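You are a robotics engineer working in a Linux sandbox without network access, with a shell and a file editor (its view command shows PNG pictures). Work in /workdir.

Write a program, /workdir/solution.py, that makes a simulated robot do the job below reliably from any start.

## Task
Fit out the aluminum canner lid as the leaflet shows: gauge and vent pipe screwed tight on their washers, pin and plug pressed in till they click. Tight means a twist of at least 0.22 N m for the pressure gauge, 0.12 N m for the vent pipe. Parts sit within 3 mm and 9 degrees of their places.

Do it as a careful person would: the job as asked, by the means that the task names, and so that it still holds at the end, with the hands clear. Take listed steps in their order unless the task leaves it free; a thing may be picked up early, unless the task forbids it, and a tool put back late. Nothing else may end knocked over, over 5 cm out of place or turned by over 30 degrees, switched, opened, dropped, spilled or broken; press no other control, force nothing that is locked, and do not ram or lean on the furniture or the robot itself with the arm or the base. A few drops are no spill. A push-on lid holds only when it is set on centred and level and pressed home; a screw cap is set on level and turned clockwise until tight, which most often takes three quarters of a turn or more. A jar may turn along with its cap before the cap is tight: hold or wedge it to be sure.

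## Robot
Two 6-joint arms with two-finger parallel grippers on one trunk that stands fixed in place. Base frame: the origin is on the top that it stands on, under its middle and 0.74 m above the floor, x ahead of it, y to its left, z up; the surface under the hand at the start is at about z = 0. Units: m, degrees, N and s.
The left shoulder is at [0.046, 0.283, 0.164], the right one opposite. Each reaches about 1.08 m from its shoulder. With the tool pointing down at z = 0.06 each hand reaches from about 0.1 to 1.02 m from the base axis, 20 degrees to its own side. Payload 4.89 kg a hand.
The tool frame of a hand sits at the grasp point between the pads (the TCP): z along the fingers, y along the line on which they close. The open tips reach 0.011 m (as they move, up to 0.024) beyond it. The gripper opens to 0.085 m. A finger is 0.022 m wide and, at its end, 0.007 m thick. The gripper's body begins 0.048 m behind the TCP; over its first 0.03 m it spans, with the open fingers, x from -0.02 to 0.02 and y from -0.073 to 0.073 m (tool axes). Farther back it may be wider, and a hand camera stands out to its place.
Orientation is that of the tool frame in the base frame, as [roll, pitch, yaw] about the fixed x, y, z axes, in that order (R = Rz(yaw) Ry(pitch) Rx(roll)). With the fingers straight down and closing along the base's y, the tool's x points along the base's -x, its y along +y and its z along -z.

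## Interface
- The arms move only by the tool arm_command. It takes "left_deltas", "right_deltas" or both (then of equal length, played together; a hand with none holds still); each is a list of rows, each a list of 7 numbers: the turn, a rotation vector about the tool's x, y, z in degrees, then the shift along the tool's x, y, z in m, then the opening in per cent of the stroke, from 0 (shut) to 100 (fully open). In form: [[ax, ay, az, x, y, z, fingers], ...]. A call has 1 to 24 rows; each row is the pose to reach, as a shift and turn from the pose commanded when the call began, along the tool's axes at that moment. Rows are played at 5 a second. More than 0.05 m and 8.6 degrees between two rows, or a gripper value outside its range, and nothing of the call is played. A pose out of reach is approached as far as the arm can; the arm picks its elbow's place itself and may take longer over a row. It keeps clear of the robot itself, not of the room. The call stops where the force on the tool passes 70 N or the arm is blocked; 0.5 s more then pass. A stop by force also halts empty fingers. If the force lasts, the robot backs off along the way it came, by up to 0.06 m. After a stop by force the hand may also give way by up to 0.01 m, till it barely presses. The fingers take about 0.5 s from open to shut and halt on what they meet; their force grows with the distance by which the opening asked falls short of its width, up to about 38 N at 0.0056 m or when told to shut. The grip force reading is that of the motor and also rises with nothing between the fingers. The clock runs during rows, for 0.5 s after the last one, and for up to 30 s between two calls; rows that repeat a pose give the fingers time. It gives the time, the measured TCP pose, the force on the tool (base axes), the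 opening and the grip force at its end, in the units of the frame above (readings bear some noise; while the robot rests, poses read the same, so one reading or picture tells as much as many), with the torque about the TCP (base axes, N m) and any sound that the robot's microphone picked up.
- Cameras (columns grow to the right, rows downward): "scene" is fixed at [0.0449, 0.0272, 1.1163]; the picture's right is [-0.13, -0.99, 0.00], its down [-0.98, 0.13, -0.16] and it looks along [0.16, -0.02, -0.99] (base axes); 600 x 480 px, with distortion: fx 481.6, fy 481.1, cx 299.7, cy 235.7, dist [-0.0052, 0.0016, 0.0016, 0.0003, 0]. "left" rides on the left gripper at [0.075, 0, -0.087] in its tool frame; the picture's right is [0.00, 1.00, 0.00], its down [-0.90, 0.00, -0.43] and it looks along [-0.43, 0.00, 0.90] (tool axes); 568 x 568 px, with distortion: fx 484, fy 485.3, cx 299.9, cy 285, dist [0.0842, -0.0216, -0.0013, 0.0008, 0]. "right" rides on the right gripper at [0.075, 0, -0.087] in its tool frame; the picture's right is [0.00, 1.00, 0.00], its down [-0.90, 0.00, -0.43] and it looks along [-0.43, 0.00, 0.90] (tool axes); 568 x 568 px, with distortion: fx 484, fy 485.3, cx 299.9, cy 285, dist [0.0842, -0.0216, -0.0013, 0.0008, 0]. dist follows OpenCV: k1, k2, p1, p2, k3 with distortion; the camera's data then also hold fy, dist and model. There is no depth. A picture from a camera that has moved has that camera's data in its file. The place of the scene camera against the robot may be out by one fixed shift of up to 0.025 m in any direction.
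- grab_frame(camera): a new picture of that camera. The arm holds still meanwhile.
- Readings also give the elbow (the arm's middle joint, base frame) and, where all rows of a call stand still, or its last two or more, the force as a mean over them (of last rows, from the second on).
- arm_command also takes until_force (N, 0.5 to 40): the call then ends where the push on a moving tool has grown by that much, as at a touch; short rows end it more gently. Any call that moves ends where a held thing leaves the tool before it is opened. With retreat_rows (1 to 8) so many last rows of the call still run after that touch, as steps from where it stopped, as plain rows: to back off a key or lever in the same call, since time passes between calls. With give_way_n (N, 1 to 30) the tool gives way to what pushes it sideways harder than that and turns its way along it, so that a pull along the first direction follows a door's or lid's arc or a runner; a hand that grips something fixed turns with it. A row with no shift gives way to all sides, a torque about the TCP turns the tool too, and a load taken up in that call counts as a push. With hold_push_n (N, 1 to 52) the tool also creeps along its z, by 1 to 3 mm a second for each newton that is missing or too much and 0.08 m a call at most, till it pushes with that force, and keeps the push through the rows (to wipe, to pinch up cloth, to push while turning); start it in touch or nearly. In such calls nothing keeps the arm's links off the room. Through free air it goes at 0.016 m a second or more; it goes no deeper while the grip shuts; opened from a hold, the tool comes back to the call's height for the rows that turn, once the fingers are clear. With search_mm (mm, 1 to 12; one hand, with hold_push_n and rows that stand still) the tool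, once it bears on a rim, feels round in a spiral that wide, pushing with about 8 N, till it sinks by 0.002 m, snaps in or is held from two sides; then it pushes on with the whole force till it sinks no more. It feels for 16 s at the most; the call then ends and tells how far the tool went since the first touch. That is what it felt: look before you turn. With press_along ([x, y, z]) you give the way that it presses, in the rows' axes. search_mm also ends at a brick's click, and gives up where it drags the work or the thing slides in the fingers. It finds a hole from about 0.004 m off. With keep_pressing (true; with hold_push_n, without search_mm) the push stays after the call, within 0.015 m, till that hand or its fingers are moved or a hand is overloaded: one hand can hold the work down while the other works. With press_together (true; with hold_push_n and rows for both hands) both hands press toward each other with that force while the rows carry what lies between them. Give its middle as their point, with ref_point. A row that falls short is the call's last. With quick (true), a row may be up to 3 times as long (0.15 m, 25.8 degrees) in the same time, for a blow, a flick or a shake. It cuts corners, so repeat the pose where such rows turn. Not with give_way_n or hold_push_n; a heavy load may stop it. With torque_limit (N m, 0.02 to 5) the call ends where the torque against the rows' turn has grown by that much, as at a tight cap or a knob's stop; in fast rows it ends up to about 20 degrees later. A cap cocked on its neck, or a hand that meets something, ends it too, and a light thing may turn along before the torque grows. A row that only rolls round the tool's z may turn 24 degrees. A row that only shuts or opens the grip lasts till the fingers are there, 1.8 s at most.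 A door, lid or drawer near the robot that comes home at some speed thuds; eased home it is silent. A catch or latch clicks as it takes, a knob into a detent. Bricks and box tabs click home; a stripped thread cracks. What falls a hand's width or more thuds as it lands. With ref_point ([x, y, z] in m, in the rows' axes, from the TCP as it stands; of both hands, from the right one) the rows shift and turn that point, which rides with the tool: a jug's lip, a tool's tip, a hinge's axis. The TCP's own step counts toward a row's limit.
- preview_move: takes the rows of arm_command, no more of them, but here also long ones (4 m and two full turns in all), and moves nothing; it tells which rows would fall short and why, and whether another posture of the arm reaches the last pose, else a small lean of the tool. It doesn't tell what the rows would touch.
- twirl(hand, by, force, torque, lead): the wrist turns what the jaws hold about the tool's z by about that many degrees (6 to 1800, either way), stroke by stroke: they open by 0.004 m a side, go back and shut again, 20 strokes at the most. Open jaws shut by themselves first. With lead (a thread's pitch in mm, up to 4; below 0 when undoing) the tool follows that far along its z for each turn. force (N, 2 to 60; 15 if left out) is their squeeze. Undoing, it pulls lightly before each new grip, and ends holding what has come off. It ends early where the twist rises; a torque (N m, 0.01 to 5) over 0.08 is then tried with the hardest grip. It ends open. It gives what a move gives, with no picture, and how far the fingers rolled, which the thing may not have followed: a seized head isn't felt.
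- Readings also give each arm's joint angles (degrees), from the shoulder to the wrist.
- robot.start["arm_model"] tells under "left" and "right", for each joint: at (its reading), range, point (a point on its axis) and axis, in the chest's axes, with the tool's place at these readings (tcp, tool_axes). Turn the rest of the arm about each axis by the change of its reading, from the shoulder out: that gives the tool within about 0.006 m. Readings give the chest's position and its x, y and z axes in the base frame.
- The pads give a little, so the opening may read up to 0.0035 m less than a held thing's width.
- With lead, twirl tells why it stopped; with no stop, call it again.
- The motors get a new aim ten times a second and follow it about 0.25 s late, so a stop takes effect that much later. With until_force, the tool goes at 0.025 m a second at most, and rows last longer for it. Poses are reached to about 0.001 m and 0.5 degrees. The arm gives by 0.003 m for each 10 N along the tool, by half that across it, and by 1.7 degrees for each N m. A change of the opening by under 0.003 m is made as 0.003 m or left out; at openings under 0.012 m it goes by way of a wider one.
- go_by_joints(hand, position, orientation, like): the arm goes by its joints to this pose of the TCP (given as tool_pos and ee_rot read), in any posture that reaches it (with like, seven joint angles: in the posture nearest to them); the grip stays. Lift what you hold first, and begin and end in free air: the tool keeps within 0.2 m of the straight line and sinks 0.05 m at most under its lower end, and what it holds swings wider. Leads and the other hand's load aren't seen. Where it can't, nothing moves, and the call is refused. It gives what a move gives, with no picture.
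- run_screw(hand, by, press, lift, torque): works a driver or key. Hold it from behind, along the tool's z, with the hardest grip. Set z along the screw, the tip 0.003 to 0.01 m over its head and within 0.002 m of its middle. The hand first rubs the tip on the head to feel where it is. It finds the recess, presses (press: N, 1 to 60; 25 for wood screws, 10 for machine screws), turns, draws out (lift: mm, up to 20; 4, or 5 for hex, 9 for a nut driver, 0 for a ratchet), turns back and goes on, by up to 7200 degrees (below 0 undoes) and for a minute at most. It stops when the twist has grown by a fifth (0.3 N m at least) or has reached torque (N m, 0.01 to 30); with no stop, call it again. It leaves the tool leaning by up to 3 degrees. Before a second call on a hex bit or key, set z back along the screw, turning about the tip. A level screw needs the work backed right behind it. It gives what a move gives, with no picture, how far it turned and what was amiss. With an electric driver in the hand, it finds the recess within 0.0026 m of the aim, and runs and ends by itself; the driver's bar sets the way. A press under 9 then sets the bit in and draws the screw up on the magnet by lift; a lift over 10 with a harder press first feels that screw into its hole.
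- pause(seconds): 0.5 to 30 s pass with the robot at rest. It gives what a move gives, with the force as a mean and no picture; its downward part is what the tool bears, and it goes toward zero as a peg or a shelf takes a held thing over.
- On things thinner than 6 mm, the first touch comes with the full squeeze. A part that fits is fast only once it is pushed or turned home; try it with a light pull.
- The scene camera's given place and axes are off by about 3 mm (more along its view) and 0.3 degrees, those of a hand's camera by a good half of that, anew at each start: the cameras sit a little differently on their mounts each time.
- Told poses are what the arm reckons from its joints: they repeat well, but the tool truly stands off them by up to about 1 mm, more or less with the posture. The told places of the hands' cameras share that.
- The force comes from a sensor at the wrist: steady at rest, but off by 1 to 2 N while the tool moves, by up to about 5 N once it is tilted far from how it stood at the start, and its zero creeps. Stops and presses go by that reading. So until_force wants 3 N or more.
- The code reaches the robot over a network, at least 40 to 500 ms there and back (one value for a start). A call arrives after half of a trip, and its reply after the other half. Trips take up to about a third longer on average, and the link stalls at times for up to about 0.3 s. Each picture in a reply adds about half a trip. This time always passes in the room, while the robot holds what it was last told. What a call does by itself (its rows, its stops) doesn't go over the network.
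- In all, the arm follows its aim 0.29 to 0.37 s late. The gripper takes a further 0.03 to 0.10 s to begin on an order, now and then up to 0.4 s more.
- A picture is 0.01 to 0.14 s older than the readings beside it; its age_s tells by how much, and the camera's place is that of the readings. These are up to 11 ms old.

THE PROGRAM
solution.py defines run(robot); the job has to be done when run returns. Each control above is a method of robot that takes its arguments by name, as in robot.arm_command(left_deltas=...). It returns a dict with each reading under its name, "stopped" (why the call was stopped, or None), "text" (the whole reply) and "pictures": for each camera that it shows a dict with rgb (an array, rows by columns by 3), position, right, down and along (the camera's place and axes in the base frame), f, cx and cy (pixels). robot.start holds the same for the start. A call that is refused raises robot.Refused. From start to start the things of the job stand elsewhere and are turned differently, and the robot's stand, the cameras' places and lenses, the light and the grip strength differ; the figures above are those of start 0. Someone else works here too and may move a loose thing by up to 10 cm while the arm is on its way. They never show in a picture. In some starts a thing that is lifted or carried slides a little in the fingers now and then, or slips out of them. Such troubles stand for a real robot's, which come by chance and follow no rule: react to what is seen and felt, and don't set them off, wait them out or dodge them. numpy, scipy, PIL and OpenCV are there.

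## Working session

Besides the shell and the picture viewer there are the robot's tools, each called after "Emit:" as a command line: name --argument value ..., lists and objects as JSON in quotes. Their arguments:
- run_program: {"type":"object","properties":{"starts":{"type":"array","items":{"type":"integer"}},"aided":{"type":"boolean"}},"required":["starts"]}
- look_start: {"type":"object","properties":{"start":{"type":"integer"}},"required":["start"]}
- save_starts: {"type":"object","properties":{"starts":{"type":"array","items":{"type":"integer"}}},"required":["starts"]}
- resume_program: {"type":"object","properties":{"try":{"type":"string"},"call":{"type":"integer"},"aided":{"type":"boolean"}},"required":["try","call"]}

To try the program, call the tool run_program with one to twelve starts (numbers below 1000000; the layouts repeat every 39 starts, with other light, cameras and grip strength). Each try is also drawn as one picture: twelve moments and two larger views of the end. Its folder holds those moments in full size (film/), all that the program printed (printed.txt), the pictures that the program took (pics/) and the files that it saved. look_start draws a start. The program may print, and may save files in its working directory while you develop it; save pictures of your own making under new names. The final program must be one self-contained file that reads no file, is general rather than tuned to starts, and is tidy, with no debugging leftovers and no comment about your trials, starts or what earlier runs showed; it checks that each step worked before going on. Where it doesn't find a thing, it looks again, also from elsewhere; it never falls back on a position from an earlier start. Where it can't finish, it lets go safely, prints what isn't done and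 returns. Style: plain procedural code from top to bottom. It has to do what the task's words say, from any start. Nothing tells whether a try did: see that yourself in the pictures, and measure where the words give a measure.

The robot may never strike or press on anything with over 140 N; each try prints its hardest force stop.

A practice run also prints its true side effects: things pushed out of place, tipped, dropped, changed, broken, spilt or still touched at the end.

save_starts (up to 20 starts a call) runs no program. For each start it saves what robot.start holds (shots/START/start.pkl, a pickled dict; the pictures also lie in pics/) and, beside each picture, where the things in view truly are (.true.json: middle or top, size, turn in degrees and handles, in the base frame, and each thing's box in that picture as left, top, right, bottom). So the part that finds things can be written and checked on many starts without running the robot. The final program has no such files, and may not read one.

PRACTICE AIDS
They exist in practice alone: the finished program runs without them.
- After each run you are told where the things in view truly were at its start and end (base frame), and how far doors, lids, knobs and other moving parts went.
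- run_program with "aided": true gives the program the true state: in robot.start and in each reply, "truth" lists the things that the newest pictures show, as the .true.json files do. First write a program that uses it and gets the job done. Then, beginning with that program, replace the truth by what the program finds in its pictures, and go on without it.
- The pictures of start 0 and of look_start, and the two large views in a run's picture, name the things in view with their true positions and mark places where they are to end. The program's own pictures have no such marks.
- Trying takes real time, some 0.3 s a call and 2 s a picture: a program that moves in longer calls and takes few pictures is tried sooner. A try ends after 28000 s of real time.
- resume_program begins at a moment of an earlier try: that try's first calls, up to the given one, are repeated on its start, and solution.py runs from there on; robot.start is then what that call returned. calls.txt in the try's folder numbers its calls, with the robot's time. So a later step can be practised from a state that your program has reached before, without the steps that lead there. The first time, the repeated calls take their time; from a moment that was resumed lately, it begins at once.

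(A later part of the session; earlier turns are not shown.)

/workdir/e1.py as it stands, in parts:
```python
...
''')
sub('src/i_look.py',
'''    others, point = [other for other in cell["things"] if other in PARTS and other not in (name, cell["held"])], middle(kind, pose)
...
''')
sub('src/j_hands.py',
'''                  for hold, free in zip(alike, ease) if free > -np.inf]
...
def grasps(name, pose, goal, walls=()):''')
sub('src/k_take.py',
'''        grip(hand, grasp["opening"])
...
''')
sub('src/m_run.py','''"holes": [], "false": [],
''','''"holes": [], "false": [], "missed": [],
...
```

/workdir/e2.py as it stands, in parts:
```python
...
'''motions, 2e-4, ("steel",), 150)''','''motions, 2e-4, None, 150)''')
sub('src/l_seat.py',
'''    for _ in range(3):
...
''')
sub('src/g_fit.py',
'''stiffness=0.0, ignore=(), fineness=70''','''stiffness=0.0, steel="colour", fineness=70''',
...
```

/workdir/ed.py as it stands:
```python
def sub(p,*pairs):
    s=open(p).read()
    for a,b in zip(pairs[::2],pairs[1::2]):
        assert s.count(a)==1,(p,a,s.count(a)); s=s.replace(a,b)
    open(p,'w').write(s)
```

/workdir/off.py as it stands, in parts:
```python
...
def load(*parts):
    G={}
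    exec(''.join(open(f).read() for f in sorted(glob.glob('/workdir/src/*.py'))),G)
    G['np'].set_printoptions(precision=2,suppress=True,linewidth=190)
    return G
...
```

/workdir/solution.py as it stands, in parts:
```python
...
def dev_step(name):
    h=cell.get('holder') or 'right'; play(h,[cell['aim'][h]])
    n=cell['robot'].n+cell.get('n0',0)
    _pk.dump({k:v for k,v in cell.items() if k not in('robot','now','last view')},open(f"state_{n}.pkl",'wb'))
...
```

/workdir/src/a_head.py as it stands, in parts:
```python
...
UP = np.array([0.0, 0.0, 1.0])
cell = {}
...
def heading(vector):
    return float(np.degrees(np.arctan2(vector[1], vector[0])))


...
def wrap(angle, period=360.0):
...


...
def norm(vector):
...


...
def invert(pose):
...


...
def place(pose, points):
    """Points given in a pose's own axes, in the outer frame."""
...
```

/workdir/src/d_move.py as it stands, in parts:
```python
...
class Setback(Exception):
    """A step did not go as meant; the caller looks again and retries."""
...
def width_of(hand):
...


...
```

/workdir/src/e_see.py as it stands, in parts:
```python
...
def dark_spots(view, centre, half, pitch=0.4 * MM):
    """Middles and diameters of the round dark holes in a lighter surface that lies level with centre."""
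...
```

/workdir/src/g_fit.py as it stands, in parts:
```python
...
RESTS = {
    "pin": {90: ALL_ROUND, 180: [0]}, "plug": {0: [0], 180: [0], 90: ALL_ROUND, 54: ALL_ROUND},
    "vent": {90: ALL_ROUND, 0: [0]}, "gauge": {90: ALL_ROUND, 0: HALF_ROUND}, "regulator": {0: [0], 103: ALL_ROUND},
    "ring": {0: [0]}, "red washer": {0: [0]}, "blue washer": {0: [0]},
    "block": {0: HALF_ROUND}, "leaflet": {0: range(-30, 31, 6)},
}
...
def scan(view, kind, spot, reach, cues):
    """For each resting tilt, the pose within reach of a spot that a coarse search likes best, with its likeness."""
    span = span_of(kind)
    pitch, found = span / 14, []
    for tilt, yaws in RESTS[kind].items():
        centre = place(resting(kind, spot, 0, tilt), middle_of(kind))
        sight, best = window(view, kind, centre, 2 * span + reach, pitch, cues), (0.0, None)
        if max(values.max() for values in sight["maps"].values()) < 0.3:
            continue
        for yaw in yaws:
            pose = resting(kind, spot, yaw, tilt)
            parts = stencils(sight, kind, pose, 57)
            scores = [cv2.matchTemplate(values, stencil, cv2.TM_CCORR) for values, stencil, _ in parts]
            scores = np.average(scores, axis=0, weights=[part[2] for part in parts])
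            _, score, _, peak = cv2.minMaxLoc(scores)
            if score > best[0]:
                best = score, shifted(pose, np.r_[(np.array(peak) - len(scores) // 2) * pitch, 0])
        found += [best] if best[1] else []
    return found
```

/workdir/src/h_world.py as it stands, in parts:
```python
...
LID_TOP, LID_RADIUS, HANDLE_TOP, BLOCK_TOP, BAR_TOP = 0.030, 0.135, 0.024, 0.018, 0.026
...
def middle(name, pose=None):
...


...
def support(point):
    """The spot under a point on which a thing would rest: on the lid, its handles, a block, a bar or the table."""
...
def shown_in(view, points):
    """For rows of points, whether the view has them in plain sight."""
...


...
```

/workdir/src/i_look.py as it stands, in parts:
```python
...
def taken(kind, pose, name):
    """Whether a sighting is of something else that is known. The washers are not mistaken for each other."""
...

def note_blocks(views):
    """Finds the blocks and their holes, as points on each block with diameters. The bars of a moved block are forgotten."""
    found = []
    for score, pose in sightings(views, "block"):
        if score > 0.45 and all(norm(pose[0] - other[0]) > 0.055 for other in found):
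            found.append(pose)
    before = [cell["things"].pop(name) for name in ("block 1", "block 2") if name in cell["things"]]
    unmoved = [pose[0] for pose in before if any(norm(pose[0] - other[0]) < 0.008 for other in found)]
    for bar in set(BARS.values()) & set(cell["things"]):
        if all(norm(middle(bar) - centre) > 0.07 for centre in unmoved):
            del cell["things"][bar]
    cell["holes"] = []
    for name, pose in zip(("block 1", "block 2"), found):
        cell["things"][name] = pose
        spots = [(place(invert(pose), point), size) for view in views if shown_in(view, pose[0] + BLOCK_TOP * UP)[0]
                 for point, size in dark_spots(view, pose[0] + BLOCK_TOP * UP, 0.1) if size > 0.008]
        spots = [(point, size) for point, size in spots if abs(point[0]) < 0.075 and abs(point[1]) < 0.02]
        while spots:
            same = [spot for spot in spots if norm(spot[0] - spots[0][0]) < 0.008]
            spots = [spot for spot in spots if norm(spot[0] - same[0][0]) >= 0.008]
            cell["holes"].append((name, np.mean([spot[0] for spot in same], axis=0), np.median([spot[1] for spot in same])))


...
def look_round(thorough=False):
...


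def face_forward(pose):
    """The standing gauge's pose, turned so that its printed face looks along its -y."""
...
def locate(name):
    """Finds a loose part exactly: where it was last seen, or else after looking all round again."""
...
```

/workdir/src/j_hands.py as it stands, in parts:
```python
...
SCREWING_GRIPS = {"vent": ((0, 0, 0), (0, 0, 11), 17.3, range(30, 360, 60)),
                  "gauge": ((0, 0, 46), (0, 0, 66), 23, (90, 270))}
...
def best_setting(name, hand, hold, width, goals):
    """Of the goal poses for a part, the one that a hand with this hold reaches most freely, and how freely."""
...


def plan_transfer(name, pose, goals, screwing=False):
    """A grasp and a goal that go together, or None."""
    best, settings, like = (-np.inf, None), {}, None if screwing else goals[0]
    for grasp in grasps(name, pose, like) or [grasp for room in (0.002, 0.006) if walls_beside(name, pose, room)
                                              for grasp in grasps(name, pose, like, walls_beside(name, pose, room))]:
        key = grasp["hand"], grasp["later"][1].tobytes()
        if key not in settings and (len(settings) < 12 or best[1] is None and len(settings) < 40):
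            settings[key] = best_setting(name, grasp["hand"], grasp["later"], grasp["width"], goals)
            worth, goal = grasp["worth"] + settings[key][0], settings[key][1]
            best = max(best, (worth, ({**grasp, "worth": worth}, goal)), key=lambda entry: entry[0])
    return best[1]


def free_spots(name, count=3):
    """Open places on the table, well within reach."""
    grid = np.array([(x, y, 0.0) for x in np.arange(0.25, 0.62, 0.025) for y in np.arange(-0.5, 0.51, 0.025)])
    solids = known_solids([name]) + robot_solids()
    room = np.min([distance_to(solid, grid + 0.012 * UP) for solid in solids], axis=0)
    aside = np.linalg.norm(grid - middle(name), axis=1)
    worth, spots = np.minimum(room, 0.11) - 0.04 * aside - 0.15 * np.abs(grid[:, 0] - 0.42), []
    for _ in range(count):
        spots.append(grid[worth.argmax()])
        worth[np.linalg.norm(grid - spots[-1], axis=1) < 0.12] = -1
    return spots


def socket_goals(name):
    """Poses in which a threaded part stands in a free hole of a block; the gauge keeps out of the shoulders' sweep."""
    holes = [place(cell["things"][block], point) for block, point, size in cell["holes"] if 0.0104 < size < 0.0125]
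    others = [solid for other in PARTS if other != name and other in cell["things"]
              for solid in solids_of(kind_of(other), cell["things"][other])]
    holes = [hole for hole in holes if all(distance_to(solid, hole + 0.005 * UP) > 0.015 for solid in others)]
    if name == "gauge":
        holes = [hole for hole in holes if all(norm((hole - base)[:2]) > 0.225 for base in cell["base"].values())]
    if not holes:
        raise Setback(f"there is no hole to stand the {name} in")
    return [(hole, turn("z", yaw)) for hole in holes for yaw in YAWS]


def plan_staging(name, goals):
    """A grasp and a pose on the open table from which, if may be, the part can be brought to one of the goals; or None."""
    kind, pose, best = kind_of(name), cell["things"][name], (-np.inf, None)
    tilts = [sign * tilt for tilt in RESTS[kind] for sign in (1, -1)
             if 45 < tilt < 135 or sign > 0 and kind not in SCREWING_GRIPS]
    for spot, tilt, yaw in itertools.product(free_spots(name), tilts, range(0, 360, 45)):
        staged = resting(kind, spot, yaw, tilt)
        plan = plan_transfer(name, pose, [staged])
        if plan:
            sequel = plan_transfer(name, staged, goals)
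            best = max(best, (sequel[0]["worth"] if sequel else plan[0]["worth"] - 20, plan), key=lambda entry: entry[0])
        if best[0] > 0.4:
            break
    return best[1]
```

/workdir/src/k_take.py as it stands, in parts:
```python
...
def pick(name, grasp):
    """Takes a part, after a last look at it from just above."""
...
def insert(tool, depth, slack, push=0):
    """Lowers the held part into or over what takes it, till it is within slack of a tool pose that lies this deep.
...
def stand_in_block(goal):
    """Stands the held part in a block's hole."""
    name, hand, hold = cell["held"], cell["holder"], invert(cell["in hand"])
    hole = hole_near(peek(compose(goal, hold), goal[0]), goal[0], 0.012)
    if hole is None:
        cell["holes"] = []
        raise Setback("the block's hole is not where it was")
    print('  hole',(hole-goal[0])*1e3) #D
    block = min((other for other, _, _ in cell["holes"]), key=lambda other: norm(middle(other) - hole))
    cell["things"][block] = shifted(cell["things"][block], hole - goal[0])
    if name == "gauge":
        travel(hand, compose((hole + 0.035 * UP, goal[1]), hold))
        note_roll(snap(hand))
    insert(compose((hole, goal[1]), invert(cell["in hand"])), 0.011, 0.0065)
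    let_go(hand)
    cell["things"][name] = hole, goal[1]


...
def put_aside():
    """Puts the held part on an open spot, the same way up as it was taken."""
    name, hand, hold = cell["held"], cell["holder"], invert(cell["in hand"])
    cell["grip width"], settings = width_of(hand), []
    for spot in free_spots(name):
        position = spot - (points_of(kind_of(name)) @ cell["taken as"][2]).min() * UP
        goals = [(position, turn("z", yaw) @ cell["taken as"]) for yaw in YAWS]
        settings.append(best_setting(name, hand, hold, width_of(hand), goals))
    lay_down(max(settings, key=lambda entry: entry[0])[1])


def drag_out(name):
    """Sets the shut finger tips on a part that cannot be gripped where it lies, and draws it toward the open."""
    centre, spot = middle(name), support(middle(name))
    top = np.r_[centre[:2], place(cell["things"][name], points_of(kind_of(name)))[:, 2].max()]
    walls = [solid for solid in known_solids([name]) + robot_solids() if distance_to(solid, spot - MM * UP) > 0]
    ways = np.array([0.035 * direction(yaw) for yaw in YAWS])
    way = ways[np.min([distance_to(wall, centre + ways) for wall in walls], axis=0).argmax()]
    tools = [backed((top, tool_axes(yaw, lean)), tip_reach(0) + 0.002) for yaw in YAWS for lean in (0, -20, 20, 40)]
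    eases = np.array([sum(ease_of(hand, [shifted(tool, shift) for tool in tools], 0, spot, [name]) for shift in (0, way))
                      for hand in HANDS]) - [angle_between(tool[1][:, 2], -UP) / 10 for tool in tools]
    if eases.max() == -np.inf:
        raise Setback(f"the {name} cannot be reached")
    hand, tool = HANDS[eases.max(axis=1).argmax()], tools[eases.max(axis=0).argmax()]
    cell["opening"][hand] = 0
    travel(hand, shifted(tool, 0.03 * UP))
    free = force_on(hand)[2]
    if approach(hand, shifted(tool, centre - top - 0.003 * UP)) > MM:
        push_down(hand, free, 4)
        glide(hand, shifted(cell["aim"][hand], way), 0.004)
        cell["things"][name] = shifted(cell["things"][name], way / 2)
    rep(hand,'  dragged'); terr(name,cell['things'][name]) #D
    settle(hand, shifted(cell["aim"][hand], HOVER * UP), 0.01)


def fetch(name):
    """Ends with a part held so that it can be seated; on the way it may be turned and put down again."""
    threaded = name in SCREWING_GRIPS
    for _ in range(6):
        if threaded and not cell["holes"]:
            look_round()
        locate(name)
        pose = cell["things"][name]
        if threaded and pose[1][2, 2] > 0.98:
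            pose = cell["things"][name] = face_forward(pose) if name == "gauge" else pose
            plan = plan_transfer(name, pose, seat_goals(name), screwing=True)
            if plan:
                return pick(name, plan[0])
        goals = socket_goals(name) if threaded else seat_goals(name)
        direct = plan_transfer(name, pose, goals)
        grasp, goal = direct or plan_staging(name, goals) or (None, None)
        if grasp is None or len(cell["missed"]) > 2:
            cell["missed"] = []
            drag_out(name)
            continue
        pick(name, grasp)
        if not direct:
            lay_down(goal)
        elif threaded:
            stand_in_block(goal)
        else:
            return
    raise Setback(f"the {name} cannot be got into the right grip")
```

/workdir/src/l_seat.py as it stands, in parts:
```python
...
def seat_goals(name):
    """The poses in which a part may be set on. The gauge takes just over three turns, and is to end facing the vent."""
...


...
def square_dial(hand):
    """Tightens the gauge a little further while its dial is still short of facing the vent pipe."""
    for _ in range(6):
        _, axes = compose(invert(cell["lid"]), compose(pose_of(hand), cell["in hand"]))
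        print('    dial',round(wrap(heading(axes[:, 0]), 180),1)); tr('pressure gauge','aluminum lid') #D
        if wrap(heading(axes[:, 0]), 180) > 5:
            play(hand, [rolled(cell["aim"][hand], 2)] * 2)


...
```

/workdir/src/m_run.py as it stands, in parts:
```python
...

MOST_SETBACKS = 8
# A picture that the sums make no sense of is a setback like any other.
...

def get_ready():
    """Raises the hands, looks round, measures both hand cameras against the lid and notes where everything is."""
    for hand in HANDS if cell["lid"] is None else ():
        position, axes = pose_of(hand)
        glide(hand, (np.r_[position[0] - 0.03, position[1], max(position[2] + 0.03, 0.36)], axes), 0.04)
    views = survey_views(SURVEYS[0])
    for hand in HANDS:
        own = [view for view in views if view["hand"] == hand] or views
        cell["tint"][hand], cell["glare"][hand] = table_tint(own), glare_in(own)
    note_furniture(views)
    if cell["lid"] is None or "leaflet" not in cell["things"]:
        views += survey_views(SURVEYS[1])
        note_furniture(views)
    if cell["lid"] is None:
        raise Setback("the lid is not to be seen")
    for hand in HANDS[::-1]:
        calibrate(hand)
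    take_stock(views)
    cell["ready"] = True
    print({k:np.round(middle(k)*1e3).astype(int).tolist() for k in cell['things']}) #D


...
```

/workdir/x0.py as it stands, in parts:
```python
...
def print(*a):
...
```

```bash
cd /workdir; cp -r src old/src_060; cat > /tmp/e.py <<'E'
import sys; sys.path.insert(0,'/workdir')
from ed import sub
sub('src/g_fit.py','''    pitch, found = span / 14, []
    for tilt, yaws in RESTS[kind].items():
''','''    pitch, found = span / 14, []
    in_hole = {0: [0]} if kind == "pin" and spot[2] == BLOCK_TOP else {}
    for tilt, yaws in {**RESTS[kind], **in_hole}.items():
''')
sub('src/i_look.py',
'''"""Finds the blocks and their holes, as points on each block with diameters. The bars of a moved block are forgotten."""''',
'''"""Finds the blocks and the holes in them that take a thread. The bars of a block that has moved are forgotten."""''',
'''        spots = [(place(invert(pose), point), size) for view in views if shown_in(view, pose[0] + BLOCK_TOP * UP)[0]
                 for point, size in dark_spots(view, pose[0] + BLOCK_TOP * UP, 0.1) if size > 0.008]
        spots = [(point, size) for point, size in spots if abs(point[0]) < 0.075 and abs(point[1]) < 0.02]
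        while spots:
            same = [spot for spot in spots if norm(spot[0] - spots[0][0]) < 0.008]
            spots = [spot for spot in spots if norm(spot[0] - same[0][0]) >= 0.008]
            cell["holes"].append((name, np.mean([spot[0] for spot in same], axis=0), np.median([spot[1] for spot in same])))
''','''        cell["holes"] += [(name, point) for point in sockets_in(views, pose)]
''',
'''def note_blocks(views):''','''def sockets_in(views, block):
    """The widest holes of a block, in its own axes, if a thread fits them. A bright light makes all holes look smaller."""
    top, holes = block[0] + BLOCK_TOP * UP, []
    spots = [(place(invert(block), point), size) for view in views if shown_in(view, top)[0]
             for point, size in dark_spots(view, top, 0.1) if size > 0.008]
    spots = [(point, size) for point, size in spots if abs(point[0]) < 0.075 and abs(point[1]) < 0.02]
    while spots:
        same = [spot for spot in spots if norm(spot[0] - spots[0][0]) < 0.008]
        spots = [spot for spot in spots if norm(spot[0] - same[0][0]) >= 0.008]
        holes.append((np.mean([point for point, _ in same], axis=0), np.median([size for _, size in same])))
    least = max([0.0096] + [0.89 * size for _, size in holes if size < 0.0125])
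    return [point for point, size in holes if least < size < 0.0125]


def note_blocks(views):''')
sub('src/j_hands.py',
'''"""Poses in which a threaded part stands in a free hole''','''"""Poses in which a part stands in a free hole''',
'''for block, point, size in cell["holes"] if 0.0104 < size < 0.0125]''','''for block, point in cell["holes"]]''',
'''    if not holes:
        raise Setback(f"there is no hole''','''    if not holes:
        cell["holes"] = []
        raise Setback(f"there is no hole''',
'''def free_spots(name, count=3):
    """Open places on the table, well within reach."""''','''def free_spots(name):
    """Open places on the table, the best first."""''',
'''    for _ in range(count):
        spots.append(grid[worth.argmax()])''','''    for _ in range(10):
        spots.append(grid[worth.argmax()])''',
'''    for spot, tilt, yaw in itertools.product(free_spots(name), tilts, range(0, 360, 45)):
        staged''','''    for (rank, spot), tilt, yaw in itertools.product(enumerate(free_spots(name)), tilts, range(0, 360, 45)):
        if best[0] > 0.4 or rank > 2 and best[1]:
            break
        staged''',
'''        if best[0] > 0.4:
            break
    return best[1]''','''    return best[1]''')
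sub('src/k_take.py',
'''for other, _, _ in cell["holes"])''','''for other, _ in cell["holes"])''',
'''    """Puts the held part on an open spot, the same way up as it was taken."""''','''    """Puts the held part on an open spot that its hand reaches, the same way up as it was taken."""''',
'''        settings.append(best_setting(name, hand, hold, width_of(hand), goals))
''','''        settings.append(best_setting(name, hand, hold, width_of(hand), goals))
        if settings[-1][0] > 0.4:
            break
''',
'''    centre, spot = middle(name), support(middle(name))
''','''    centre, spot, cell["missed"] = middle(name), support(middle(name)), []
''')
s=open('src/k_take.py').read()
print(s[s.index('def fetch'):])
s=s[:s.index('def fetch')]+'''def fetch(name):
    """Ends with a part held so that it can be seated; on the way it may be turned and put down again.

    A threaded part is first stood in a block, to be gripped from above. So is the pin if turning it has not helped.
    """
    threaded = name in SCREWING_GRIPS
    for attempt in range(8):
        by_block, elusive = threaded or name == "pin" and attempt > 1, len(cell["missed"]) > 2
        if by_block and not cell["holes"]:
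            look_round()
        locate(name)
        pose = cell["things"][name]
        if pose[1][2, 2] > 0.98 if threaded else not elusive:
            pose = cell["things"][name] = face_forward(pose) if name == "gauge" else pose
            plan = plan_transfer(name, pose, seat_goals(name), screwing=threaded)
            if plan:
                return pick(name, plan[0])
        goals = socket_goals(name) if by_block else seat_goals(name)
        direct = by_block and plan_transfer(name, pose, goals)
        plan = not elusive and (direct or plan_staging(name, goals))
        print('  plan',name,'block' if direct else 'staged' if plan else 'drag') #D
        if plan:
            pick(name, plan[0])
            (stand_in_block if direct else lay_down)(plan[1])
        else:
            drag_out(name)
    raise Setback(f"the {name} cannot be got into the right grip")
'''
open('src/k_take.py','w').write(s)
sub('src/l_seat.py','if wrap(heading(axes[:, 0]), 180) > 5:','if wrap(heading(axes[:, 0]), 180) > 4:','''still short of facing the vent pipe."""
    for _ in range(6):''','''still short of facing the vent pipe."""
    for _ in range(8):''')
sub('src/m_run.py','MOST_SETBACKS = 8','MOST_SETBACKS = 10',
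'''                get_ready()
''','''                get_ready()
            if setbacks[name] % 4 == 3:
                look_round(thorough=True)
''')
E
python3 /tmp/e.py | grep '#D'; grep -n '"holes"' src/*.py | cut -c1-140; sed -n '/^def run/,$p' src/m_run.py
```

```text
src/i_look.py:129:    cell["holes"] = []
src/i_look.py:132:        cell["holes"] += [(name, point) for point in sockets_in(views, pose)]
src/j_hands.py:167:    holes = [place(cell["things"][block], point) for block, point in cell["holes"]]
src/j_hands.py:174:        cell["holes"] = []
src/k_take.py:201:        cell["holes"] = []
src/k_take.py:204:    block = min((other for other, _ in cell["holes"]), key=lambda other: norm(middle(other) - hole))
src/k_take.py:270:        if by_block and not cell["holes"]:
src/m_run.py:11:    cell.update({"robot": robot, "now": robot.start, "lid": None, "things": {}, "fitted": {}, "holes": [],
def run(robot):
    robot=dev_start(robot) #D
    begin(robot)
    dev_state() #D
    setbacks = dict.fromkeys(PARTS, 0)
    while to_do() and setbacks[to_do()[0]] < MOST_SETBACKS:
        name = to_do()[0]
        dev_step(name) #D
        try:
            free_hands()
            if not cell["ready"]:
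                get_ready()
            if setbacks[name] % 4 == 3:
                look_round(thorough=True)
                dev_step(name) #D
            # A loose part that got away close over its seat may have dropped right into it.
            if not (setbacks[name] and name in ("blue washer", "red washer", "regulator") and in_place(name)):
                fit(name)
            cell["fitted"][name] = seat_of(name)
            set_lid(cell["lid"])
            snap(cell['holder']); terr(name,cell['things'][name],'SEATED '+name) #D
            if not to_do():
                check_lid()
        except TROUBLES as trouble:
            import traceback; isinstance(trouble,Setback) or print('Setback BUG',traceback.format_exc()) #D
            print(f"Setback with the {name}: {trouble}.")
            setbacks[name] += MOST_SETBACKS if isinstance(trouble, Impasse) else 1
            if setbacks[name]>=DEV_MOST: setbacks[name]=99 #D
    dev_step('end') #D
    for step in (free_hands, *(functools.partial(park, hand) for hand in HANDS)):
        try:
            step()
        except TROUBLES as trouble:
            print(f"Setback in clearing the hands: {trouble}.")
    print(f"Not done: {', '.join(to_do())}." if to_do() else "The lid is fitted out.")
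```

```bash
cd /workdir && ls && wc -l src/*.py && cat src/m_run.py
```

```text
chk.py
crop.py
data.py
db.pkl
db.py
devkit.py
e1.py
e2.py
e3.py
e4.py
e4b.py
e5.py
e6.py
ed.py
fin.sh
ga.pkl
gs.pkl
last.sh
lastm.py
lg.py
lib0.py
logs.py
mini.py
mk.sh
mock.py
mont.py
off.py
old
pe.py
pic.py
pics
postures.pkl
runs
sec.sh
sh.sh
shots
solution.py
src
st1.py
st2.py
st3.py
start0
stops.py
sum.sh
t1.py
t10.py
t11.py
t12.py
t13.py
t14.py
t15.py
t2.py
t20.py
t21.py
t22.py
t23.py
t24.py
t25.py
t26.py
t27.py
t28.py
t29.py
t3.py
t30.py
t31.py
t32.py
t33.py
t34.py
t35.py
t36.py
t37.py
t38.py
t39.py
t4.py
t40.py
t41.py
t42.py
t43.py
t44.py
t45.py
t46.py
t47.py
t48.py
t49.py
t5.py
t50.py
t51.py
t52.py
t53.py
t54.py
t55.py
t56.py
t57.py
t58.py
t59.py
t6.py
t60.py
t61.py
t62.py
t63.py
t64.py
t65.py
t66.py
t67.py
t7.py
t70.py
t71.py
t72.py
t73.py
t74.py
t8.py
t9.py
tab.py
tab.txt
tints.pkl
v
vs.pkl
x0.py
x1.py
x10.py
x11.py
x2.py
x3.py
x4.py
x5.py
x6.py
x6a.py
x7.py
x8.py
x9.py
    72 src/a_head.py
    65 src/b_kin.py
   103 src/c_clear.py
   174 src/d_move.py
    62 src/e_see.py
    90 src/f_lid.py
   267 src/g_fit.py
   193 src/h_world.py
   229 src/i_look.py
   192 src/j_hands.py
   288 src/k_take.py
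   221 src/l_seat.py
    94 src/m_run.py
  2050 total


# ---------------------------------------------------------------- the job

MOST_SETBACKS = 10
# A picture that the sums make no sense of is a setback like any other.
TROUBLES = Setback, ArithmeticError, LookupError, ValueError


def begin(robot):
    cell.update({"robot": robot, "now": robot.start, "lid": None, "things": {}, "fitted": {}, "holes": [],
                 "false": [], "missed": [], "held": None, "holder": None, "clicked": False, "ready": False})
    for key, value in {"opening": STROKE, "mount": (CAMERA_PLACE, CAMERA_AXES), "blocked": [], "tint": 0, "glare": 0}.items():
        cell[key] = {hand: copy.copy(value) for hand in HANDS}
    cell["aim"] = {hand: pose_of(hand) for hand in HANDS}
    read_arms(robot.start)


def get_ready():
    """Raises the hands, looks round, measures both hand cameras against the lid and notes where everything is."""
    for hand in HANDS if cell["lid"] is None else ():
        position, axes = pose_of(hand)
        glide(hand, (np.r_[position[0] - 0.03, position[1], max(position[2] + 0.03, 0.36)], axes), 0.04)
    views = survey_views(SURVEYS[0])
    for hand in HANDS:
        own = [view for view in views if view["hand"] == hand] or views
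        cell["tint"][hand], cell["glare"][hand] = table_tint(own), glare_in(own)
    note_furniture(views)
    if cell["lid"] is None or "leaflet" not in cell["things"]:
        views += survey_views(SURVEYS[1])
        note_furniture(views)
    if cell["lid"] is None:
        raise Setback("the lid is not to be seen")
    for hand in HANDS[::-1]:
        calibrate(hand)
    take_stock(views)
    cell["ready"] = True
    print({k:np.round(middle(k)*1e3).astype(int).tolist() for k in cell['things']}) #D


def free_hands():
    """After a setback, a part that is still held is put aside."""
    if still_held():
        put_aside()
    cell["held"], cell["clicked"] = None, False


def check_lid():
    """A last look at the fitted lid; a regulator that is gone is to be fitted again, with its rings."""
    if not in_place("regulator"):
        for name in PARTS[-3:]:
            del cell["fitted"][name]
        raise Setback("the regulator is not on the vent pipe")


def to_do():
    return [name for name in PARTS if name not in cell["fitted"]]


def run(robot):
    robot=dev_start(robot) #D
    begin(robot)
    dev_state() #D
    setbacks = dict.fromkeys(PARTS, 0)
    while to_do() and setbacks[to_do()[0]] < MOST_SETBACKS:
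        name = to_do()[0]
        dev_step(name) #D
        try:
            free_hands()
            if not cell["ready"]:
                get_ready()
            if setbacks[name] % 4 == 3:
                look_round(thorough=True)
                dev_step(name) #D
            # A loose part that got away close over its seat may have dropped right into it.
            if not (setbacks[name] and name in ("blue washer", "red washer", "regulator") and in_place(name)):
                fit(name)
            cell["fitted"][name] = seat_of(name)
            set_lid(cell["lid"])
            snap(cell['holder']); terr(name,cell['things'][name],'SEATED '+name) #D
            if not to_do():
                check_lid()
        except TROUBLES as trouble:
            import traceback; isinstance(trouble,Setback) or print('Setback BUG',traceback.format_exc()) #D
            print(f"Setback with the {name}: {trouble}.")
            setbacks[name] += MOST_SETBACKS if isinstance(trouble, Impasse) else 1
            if setbacks[name]>=DEV_MOST: setbacks[name]=99 #D
    dev_step('end') #D
    for step in (free_hands, *(functools.partial(park, hand) for hand in HANDS)):
        try:
            step()
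        except TROUBLES as trouble:
            print(f"Setback in clearing the hands: {trouble}.")
    print(f"Not done: {', '.join(to_do())}." if to_do() else "The lid is fitted out.")
```

```bash
cd /workdir && cat mk.sh fin.sh x11.py && cat t71.py
```

```text
#!/bin/bash
# mk.sh script [rundir call]
cd /workdir; cat src/*.py devkit.py x0.py > solution.py
if [ -n "$2" ]; then echo "STATE='$(base64 -w0 $2/state_$3.pkl)'; N0=$3" >> solution.py; fi
cat $1 >> solution.py
#!/bin/bash
cd /workdir; cat src/*.py | grep -v '#D' | python3 -c "
import sys,re
t=sys.stdin.read(); t=re.sub(r'\n{4,}','\n\n\n',t).rstrip()+'\n'; sys.stdout.write(t)" > solution.py
python3 chk.py; wc solution.py; awk 'length>140{print FNR": "length}' solution.py | tr '\n' ' '
_to_do=to_do
def to_do(): return [n for n in _to_do() if n in ('plug','pin')]
def check_lid(): pass
DEV_MOST=1
import off,pickle,glob
G=off.load(); globals().update({k:v for k,v in G.items() if not k.startswith('__')})
d='runs/060_start444'
s=pickle.load(open(sorted(glob.glob('shots/*/start.pkl'))[0],'rb'))
class R: start=s
begin(R)
A=off.picviews(G,d,'010_left 012_left 015_left 017_left 026_right 029_right 031_right 034_right'.split())
B=off.picviews(G,d,'325_right 327_right 329_right 331_right 337_left 340_left 342_left 344_left'.split())
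for h in HANDS: cell['tint'][h]=table_tint([v for v in A if v['hand']==h])
for V in (A,B):
    note_furniture(V); print([(round(s,2),p[0]) for s,p in sightings(V,'block')]); note_blocks(V)
    print([(b,place(cell['things'][b],p),round(z*1e3,1)) for b,p,z in cell['holes']])
    for v in V:
      for b in ('block 1','block 2'):
        c=cell['things'][b][0]+BLOCK_TOP*UP
        if c[1]>0 and shown_in(v,c)[0]: print('  ',v['name'],[(round(p[0]*1e3),round(z*1e3,1)) for p,z in dark_spots(v,c,0.1)])
print(cell['base'])
```

```bash
cd /workdir && python3 - <<'E'
from ed import sub
sub('src/m_run.py','''                get_ready()
            if setbacks[name] % 4 == 3:
                look_round(thorough=True)
                dev_step(name) #D
''','''                get_ready()
                dev_step(name) #D
            if setbacks[name] % 4 == 3:
                look_round(thorough=True)
''')
E
./fin.sh | tail -3; sed -n 1,400p solution.py
```

```text
unused local value begin
unused: ['run']
 2013 12807 98467 solution.py
"""Fits out the canner lid in the leaflet's order: plug and pin, washers, vent pipe, gauge, regulator, rings.

Lengths are in metres and angles in degrees. A pose is a pair of a position and a rotation matrix.
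"""
import copy
import functools
import itertools

import cv2
import numpy as np
from scipy.optimize import differential_evolution, least_squares, minimize
from scipy.spatial.transform import Rotation

MM = 0.001
HANDS = ("left", "right")
UP = np.array([0.0, 0.0, 1.0])
cell = {}


# ---------------------------------------------------------------- geometry

def turn(axis, angle):
    """The rotation by an angle about the axis 'x', 'y' or 'z'."""
    return Rotation.from_euler(axis, angle, degrees=True).as_matrix()


def tool_axes(yaw, lean=0.0):
    """Fingers down, the hand camera facing the heading yaw; a positive lean tips the fingers that way."""
    return turn("z", yaw) @ turn("y", 180 - lean)


def heading(vector):
    return float(np.degrees(np.arctan2(vector[1], vector[0])))


def direction(yaw):
    return np.array([np.cos(np.radians(yaw)), np.sin(np.radians(yaw)), 0.0])


def wrap(angle, period=360.0):
    return (angle + period / 2) % period - period / 2


def angle_between(a, b):
    return float(np.degrees(np.arccos(np.clip(a @ b / norm(a) / norm(b), -1, 1))))


def swing_between(a, b):
    """The angle by which two poses are turned against each other."""
    return float(np.degrees(Rotation.from_matrix(a[1].T @ b[1]).magnitude()))


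def norm(vector):
    return float(np.linalg.norm(vector))


def compose(outer, inner):
    return outer[0] + outer[1] @ inner[0], outer[1] @ inner[1]


def invert(pose):
    return -pose[1].T @ pose[0], pose[1].T


def shifted(pose, shift):
    return pose[0] + shift, pose[1]


def place(pose, points):
    """Points given in a pose's own axes, in the outer frame."""
    return np.asarray(points) @ pose[1].T + pose[0]


# ---------------------------------------------------------------- the arms

UPPER_ARM, FOREARM, ARM_OFFSET, WRIST, HAND_LENGTH = 0.425, 0.392, 0.134, 0.100, 0.242
CAMERA_PLACE = np.array([0.075, 0.0, -0.0875])
CAMERA_AXES = np.array([[0.0, -0.9027, -0.4303], [1.0, 0.0, 0.0], [0.0, -0.4303, 0.9027]])
STROKE = 0.085


def read_arms(start):
    """Takes each arm's shoulder axis and joint ranges from the robot's own model."""
    cell["base"], cell["range"] = {}, {}
    for hand in HANDS:
        model = start["arm_model"][hand]
        cell["base"][hand] = np.array(start["chest position"]) + model["point"][0]
        cell["range"][hand] = np.delete(np.array(model["range"]), 2, axis=0)


def mirror(hand):
    """The right arm is the left one's mirror image."""
    return np.array([1.0, 1.0 if hand == "left" else -1.0, 1.0])


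def forward(hand, joints):
    """For rows of six joint angles: the TCP, the tool's axes and the points that the links run through."""
    q = np.radians(np.atleast_2d(joints)).T[..., None]
    ahead = np.cos(q[0]) * [1, 0, 0] - np.sin(q[0]) * [0, 1, 0]
    aside = np.cross(UP, ahead)
    pitch = q[1] + q[2] - q[3]
    elbow = UPPER_ARM * (np.sin(q[1]) * ahead + np.cos(q[1]) * UP)
    wrist = elbow + FOREARM * (np.sin(q[1] + q[2]) * ahead + np.cos(q[1] + q[2]) * UP)
    link = np.cos(pitch) * ahead - np.sin(pitch) * UP
    z = np.sin(q[4]) * np.cross(aside, link) - np.cos(q[4]) * aside
    x = -np.cos(q[5]) * link + np.sin(q[5]) * np.cross(z, link)
    knee = wrist - ARM_OFFSET * aside
    last = knee + WRIST * link
    points = [0 * ahead - 0.14 * UP, 0 * ahead, -0.145 * aside, elbow - 0.145 * aside, elbow, wrist, knee, last,
              last + 0.12 * z, last + HAND_LENGTH * z]
    flip = mirror(hand)
    points = np.stack(points, axis=1) * flip + cell["base"][hand]
    axes = np.stack([x, np.cross(z, x), z], axis=2) * flip[:, None] * flip
    return points[:, -1], axes, points[:, :-1]


def inverse(hand, positions, axes):
    """Joint angles with the elbow up for rows of poses; NaN where a pose is out of reach."""
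    flip = mirror(hand)
    axes = np.reshape(axes, (-1, 3, 3)) * flip[:, None] * flip
    x, z = axes[:, :, 0], axes[:, :, 2]
    last = (np.reshape(positions, (-1, 3)) - cell["base"][hand]) * flip - HAND_LENGTH * z
    with np.errstate(invalid="ignore"):
        pan = -np.arctan2(last[:, 1], last[:, 0]) - np.arcsin(ARM_OFFSET / np.hypot(last[:, 0], last[:, 1]))
        ahead = np.stack([np.cos(pan), -np.sin(pan), 0 * pan], axis=1)
        pitch = np.arctan2(-np.sum(z * ahead, axis=1), -z[:, 2])
        swing = np.arccos(-np.sum(z * np.cross(UP, ahead), axis=1))
        link = np.cos(pitch)[:, None] * ahead - np.sin(pitch)[:, None] * UP
        wrist = last - WRIST * link
        out, high = np.sum(wrist * ahead, axis=1), wrist[:, 2]
        bend = np.arccos((out ** 2 + high ** 2 - UPPER_ARM ** 2 - FOREARM ** 2) / (2 * UPPER_ARM * FOREARM))
    lift = np.arctan2(out, high) - np.arctan2(FOREARM * np.sin(bend), UPPER_ARM + FOREARM * np.cos(bend))
    roll = np.arctan2(np.sum(x * np.cross(z, link), axis=1), -np.sum(x * link, axis=1))
    joints = np.degrees(np.stack([pan, lift, bend, lift + bend - pitch, swing, roll], axis=1))
    joints[:, 0] = wrap(joints[:, 0])
    return joints


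# ---------------------------------------------------------------- clearance

# For each link between two of forward()'s points: its radius, how many balls stand for it, and the shares of that
# way at which the first and the last one sit, since the upper arm and the forearm reach past their joints.
LINKS = [(0.071, 5, 0, 1), (0.068, 4, 0, 1), (0.056, 10, -0.09, 1), (0.068, 4, 0, 1), (0.046, 10, 0, 1.1),
         (0.056, 4, 0, 1), (0.054, 3, 0, 1), (0.043, 4, 0, 1)]
ARM_GAP, SHOULDER_GAP = 0.026, 0.04


def tip_reach(width):
    """How far the finger tips reach beyond the TCP at an opening."""
    return np.sqrt(0.05715 ** 2 - (width / 2 - 0.0054) ** 2) - 0.0328


def hand_balls(width):
    """Balls (x, y, z, radius) that fill the gripper and its camera, in the tool's axes."""
    tip, half = tip_reach(width), width / 2
    balls = [(0, 0, -0.068, 0.022), (0, 0, -0.108, 0.039), (-0.03, 0, -0.105, 0.035), (0.078, 0, -0.092, 0.025),
             (0.045, 0, -0.112, 0.018)]
    for side in (-1, 1):
        balls += [(x, side * (half + 0.0035), tip - back, 0.0035)
                  for x in (-0.0075, 0, 0.0075) for back in (0.0035, 0.011, 0.019, 0.027)]
        balls += [(x, side * (half + out), tip - back, radius)
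                  for x in (-0.005, 0.005) for out, back, radius in ((0.009, 0.041, 0.010), (0.016, 0.056, 0.014))]
        balls += [(0, side * 0.028, -0.068, 0.021), (0, side * 0.052, -0.068, 0.021), (0, side * 0.042, -0.092, 0.022)]
    return np.array(balls)


def arm_balls(hand, joints, width, load=None):
    """Centres and radii of balls that fill an arm and its load, and the link that each belongs to."""
    tcp, axes, points = forward(hand, joints)
    centres, radii, links = [], [], []
    for i, (radius, count, first, last) in enumerate(LINKS):
        share = np.linspace(first, last, count)[None, :, None]
        centres.append(points[:, i:i + 1] * (1 - share) + points[:, i + 1:i + 2] * share)
        radii += [radius] * count
        links += [i] * count
    own = hand_balls(width) if load is None else np.vstack([hand_balls(width), load])
    centres.append(tcp[:, None] + np.einsum("nij,kj->nki", axes, own[:, :3]))
    return np.concatenate(centres, axis=1), np.r_[radii, own[:, 3]], np.r_[links, [len(LINKS)] * len(own)]


def box(pose, *size):
    return pose, np.array(size) / 2


def cylinder(pose, radius, height):
    return pose, np.array([radius, height / 2])


def distance_to(solid, points):
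    """Signed distance from points to a box or a cylinder."""
    (centre, axes), half = solid
    local = (points - centre) @ axes
    if len(half) == 2:
        local = np.stack([np.hypot(local[..., 0], local[..., 1]), local[..., 2]], axis=-1)
    beyond = np.abs(local) - half
    return np.linalg.norm(np.maximum(beyond, 0), axis=-1) + np.minimum(beyond.max(axis=-1), 0)


def trunk_solids():
    """The robot's foot, its bracket and the mast that leans back from it."""
    upright = np.eye(3)
    return [cylinder((np.array([0, 0, 0.045]), upright), 0.05, 0.09),
            box((np.array([-0.022, 0, 0.095]), upright), 0.19, 0.054, 0.02),
            cylinder((np.array([-0.109, 0, 0.59]), turn("y", -12.2)), 0.02, 1.0)]


def clearance(hand, joints, width, solids, load=None, as_it_stands=False, first_link=2):
    """For rows of joint angles: the gap between the arm and the solids, the robot itself and the table.

    The other arm counts as parked, unless it is to be taken as it stands.
    """
    joints = np.atleast_2d(joints)
    low, high = cell["range"][hand].T
    possible = np.all((joints > low + 1.5) & (joints < high - 1.5), axis=1)
    possible &= (np.abs(joints[:, 2] - 90) < 68) & (np.abs(joints[:, 4] - 90) < 72)
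    for posture in cell["blocked"][hand] * (not as_it_stands):
        possible &= np.abs(joints - posture).max(axis=1) > 12
    gaps = np.full(len(joints), -1.0)
    if not possible.any():
        return gaps
    centres, radii, links = arm_balls(hand, joints[possible], width, load)
    bulky = (links > 1) & (radii > 0.015)
    gap = (centres[:, bulky, 2] - radii[bulky]).min(axis=1)
    moving, padded = links >= first_link, radii + 0.005 * (radii > 0.008)
    for solid in solids + trunk_solids():
        gap = np.minimum(gap, (distance_to(solid, centres[:, moving]) - padded[moving]).min(axis=1))
    other = HANDS[hand == "left"]
    other_centres, other_radii, _ = arm_balls(other, joints_of(other) if as_it_stands else PARKED, STROKE)
    big = other_radii > 0.012
    pairs = [(links > 1, other_centres[:, big], other_radii[big] + ARM_GAP),
             (links > 5, centres[:, links < 3], radii[links < 3] + SHOULDER_GAP),
             (links > 7, centres[:, links == 4], radii[links == 4])]
    for mine, theirs, their_radii in pairs:
        own = centres[:, mine]
        squared = (own ** 2).sum(2)[:, :, None] + (theirs ** 2).sum(2)[:, None] - 2 * own @ theirs.transpose(0, 2, 1)
        apart = np.sqrt(np.maximum(squared, 0)) - radii[mine][:, None] - their_radii
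        gap = np.minimum(gap, apart.min(axis=(1, 2)))
    gaps[possible] = gap
    return gaps


# ---------------------------------------------------------------- moving

PARKED = np.array([-155.0, 0.0, 100.0, 100.0, 90.0, -60.0])
RAISED = np.array([0.0, -15.0, 95.0, 80.0, 90.0, 0.0])


class Setback(Exception):
    """A step did not go as meant; the caller looks again and retries."""


class Impasse(Setback):
    """A setback that another try would only make worse."""


def joints_of(hand):
    return np.delete(np.array(cell["now"][hand + "_joint angles"], float), 2)


def width_of(hand):
    return float(cell["now"][hand + "_grip_width"])


def force_on(hand):
    return np.array(cell["now"][hand + "_ft_force"], float)


def pose_of(hand):
    axes = Rotation.from_euler("xyz", cell["now"][hand + "_ee_rot"], degrees=True).as_matrix()
    return np.array(cell["now"][hand + "_tool_pos"], float), axes


def call(control, **arguments):
    """Runs one of the robot's moving controls and keeps its readings."""
    try:
        cell["now"] = getattr(cell["robot"], control)(**arguments)
    except cell["robot"].Refused as refusal:
        raise Setback(f"{control} was refused: {refusal}") from None
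    cell["clicked"] |= "snap" in (cell["now"].get("heard") or "")
    return cell["now"]


def play(hand, poses, **options):
    """Sends the TCP through poses, a row each; returns the last reply. Rows count from the pose last aimed at."""
    for first in range(0, len(poses), 24):
        rows, aim = [], invert(cell["aim"][hand])
        for pose in poses[first:first + 24]:
            shift, axes = compose(aim, pose)
            row = np.r_[Rotation.from_matrix(axes).as_rotvec(degrees=True), shift, cell["opening"][hand] / STROKE * 100]
            rows.append(row.tolist())
        reply = call("arm_command", **{hand + "_deltas": rows}, **options)
        short = reply["stopped"] or "out of reach" in reply["text"]
        cell["aim"][hand] = pose_of(hand) if short else pose
        if short:
            break
    return reply


def between(start, end, shares):
    """Poses on the straight way from one pose to another."""
    swing = Rotation.from_matrix(start[1].T @ end[1]).as_rotvec()
    return [(start[0] + s * (end[0] - start[0]), start[1] @ Rotation.from_rotvec(s * swing).as_matrix()) for s in shares]


def glide(hand, pose, step=0.015, **options):
    """Moves the TCP in a straight line, by one step a row."""
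    here = cell["aim"][hand]
    count = int(max(norm(pose[0] - here[0]) / step, swing_between(here, pose) / 6)) + 1
    return play(hand, between(here, pose, np.arange(1, count + 1) / count), **options)


def learn_aim(hand):
    """Corrects the pose that the robot is thought to aim at by where the tool stands in free air."""
    aim, here = cell["aim"][hand], pose_of(hand)
    far = norm(aim[0] - here[0]) > 1.5 * MM or swing_between(aim, here) > 0.7
    cell["aim"][hand] = between(aim, here, [0.95 if far else 0.6])[0]


def settle(hand, pose, step=0.015):
    """Glides to a pose in free air."""
    glide(hand, pose, step)
    learn_aim(hand)


def grip(hand, opening):
    """Asks the fingers for an opening and returns the width that they reach."""
    cell["opening"][hand] = float(np.clip(opening, 0, STROKE))
    play(hand, [cell["aim"][hand]] * 2)
    return width_of(hand)


def route(hand, goal):
    """Joint angles to pass on a free way to the goal: as low as is safe, or else by way of other postures."""
    start, width, load = joints_of(hand), width_of(hand), load_balls(hand)
    solids, ends = known_solids(), forward(hand, [start, goal])
    clutter = box((np.array([0.4, 0, 0]), np.eye(3)), 1.4, 2.0, 2 * clutter_height())
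    berth = [(pose, half + 0.04) for pose, half in leaflet_solids()]
    # Each set of solids is kept at a distance that grows, by its slope, from what the ends of the way allow.
    rules = [(things, link, clearance(hand, [start, goal], width, things, load, True, link), slope)
             for things, link, slope in ((berth, 2, 0.3), ([clutter], 3, 0.5), (solids, 2, 0.1))]

    def free(a, b):
        joints = np.linspace(a, b, int(np.abs(a - b).max() / 2) + 4)
        away = np.linalg.norm(forward(hand, joints)[0][:, None] - ends[0], axis=2)
        return all(np.all(clearance(hand, joints, width, things, load, True, link)
                          >= np.minimum(0.012, (gaps - 1.5 * MM + slope * away).min(axis=1)))
                   for things, link, gaps, slope in rules)

    def lifted(end, height, outward):
        position = np.r_[ends[0][end, :2], max(height, ends[0][end, 2])]
        return inverse(hand, position + outward * direction(heading(position - cell["base"][hand])), ends[1][end])[0]

    if free(start, goal):
        return [goal]
    lifts = (0.09, 0), (0.12, 0), (0.16, 0), (0.16, 0.08), (0.21, 0), (0.28, 0.12), (0.28, 0), (0.36, 0)
    outs, ins = ([q for q in (lifted(end, *lift) for lift in lifts) if np.isfinite(q).all()] for end in (0, 1))
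    outs = [start] + [q for q in outs if np.abs(q - start).max() > 0.5 and free(start, q)]
    ins = [goal] + [q for q in ins if np.abs(q - goal).max() > 0.5 and free(q, goal)]
    for i, j in sorted(itertools.product(range(len(outs)), range(len(ins))), key=sum)[1:]:
        if free(outs[i], ins[j]):
            return [outs[i], ins[j], goal]
    # Ways grow from both ends toward raised postures, more and more at random, till two of them can be joined.
    chance, trees = np.random.default_rng(0), ([[q] for q in outs], [[q] for q in ins])
    for attempt in range(900):
        side, spread = attempt % 2, min(attempt / 60, 1.5)
        way = trees[side][-1 if attempt < 2 else chance.integers(len(trees[side]))]
        stop = np.r_[way[-1][0], RAISED[1:5], way[-1][5]] + chance.normal(size=6) * [25, 15, 15, 20, 15, 50] * spread
        stop = stop if attempt < 60 else way[-1] + (stop - way[-1]) * chance.uniform(size=6)
        if free(way[-1], stop):
            trees[side].append(way + [stop])
            other = min(trees[1 - side], key=lambda other: norm(other[-1] - RAISED) + norm(other[-1] - stop))
            if free(stop, other[-1]):
                return (way + [stop] + other[::-1])[::1 - 2 * side] + [goal]
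    cell["blocked"][hand].append(goal)
    raise Setback(f"no free way for the {hand} arm")


def travel_to_joints(hand, goal):
    """Follows a free route in rows that start and end gently."""
    corners = [joints_of(hand)] + route(hand, goal)
    joints = np.vstack([np.linspace(a, b, 60) for a, b in zip(corners, corners[1:])])
    tcp, axes, _ = forward(hand, joints)
    swing = np.degrees(Rotation.from_matrix(axes[:-1].transpose(0, 2, 1) @ axes[1:]).magnitude())
    rows = np.max([np.linalg.norm(np.diff(tcp, axis=0), axis=1) / 0.04, swing / 7.5,
                   np.abs(np.diff(joints, axis=0)).max(axis=1) / 8], axis=0)
    if load_balls(hand) is not None:
        rows = rows * 1.4
    rows = np.r_[0, np.cumsum(rows + 1e-9)]
    marks = np.linspace(0, rows[-1], int(rows[-1]) + 2)
    marks = np.r_[marks[1] / 2, marks[1:-1], marks[-1] - marks[1] / 2, marks[-1], marks[-1]]
    tcp, axes, _ = forward(hand, np.stack([np.interp(marks, rows, column) for column in joints.T], axis=1))
    reply = play(hand, list(zip(tcp, axes)))
    learn_aim(hand)
    if "left the tool" in (reply["stopped"] or ""):
        check_grip()
        return travel_to_joints(hand, goal)
    if reply["stopped"] or norm(pose_of(hand)[0] - tcp[-1]) > 0.012:
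        cell["blocked"][hand].append(goal)
        raise Setback(f"the {hand} arm did not get there: {reply['stopped'] or 'it fell short'}")
```

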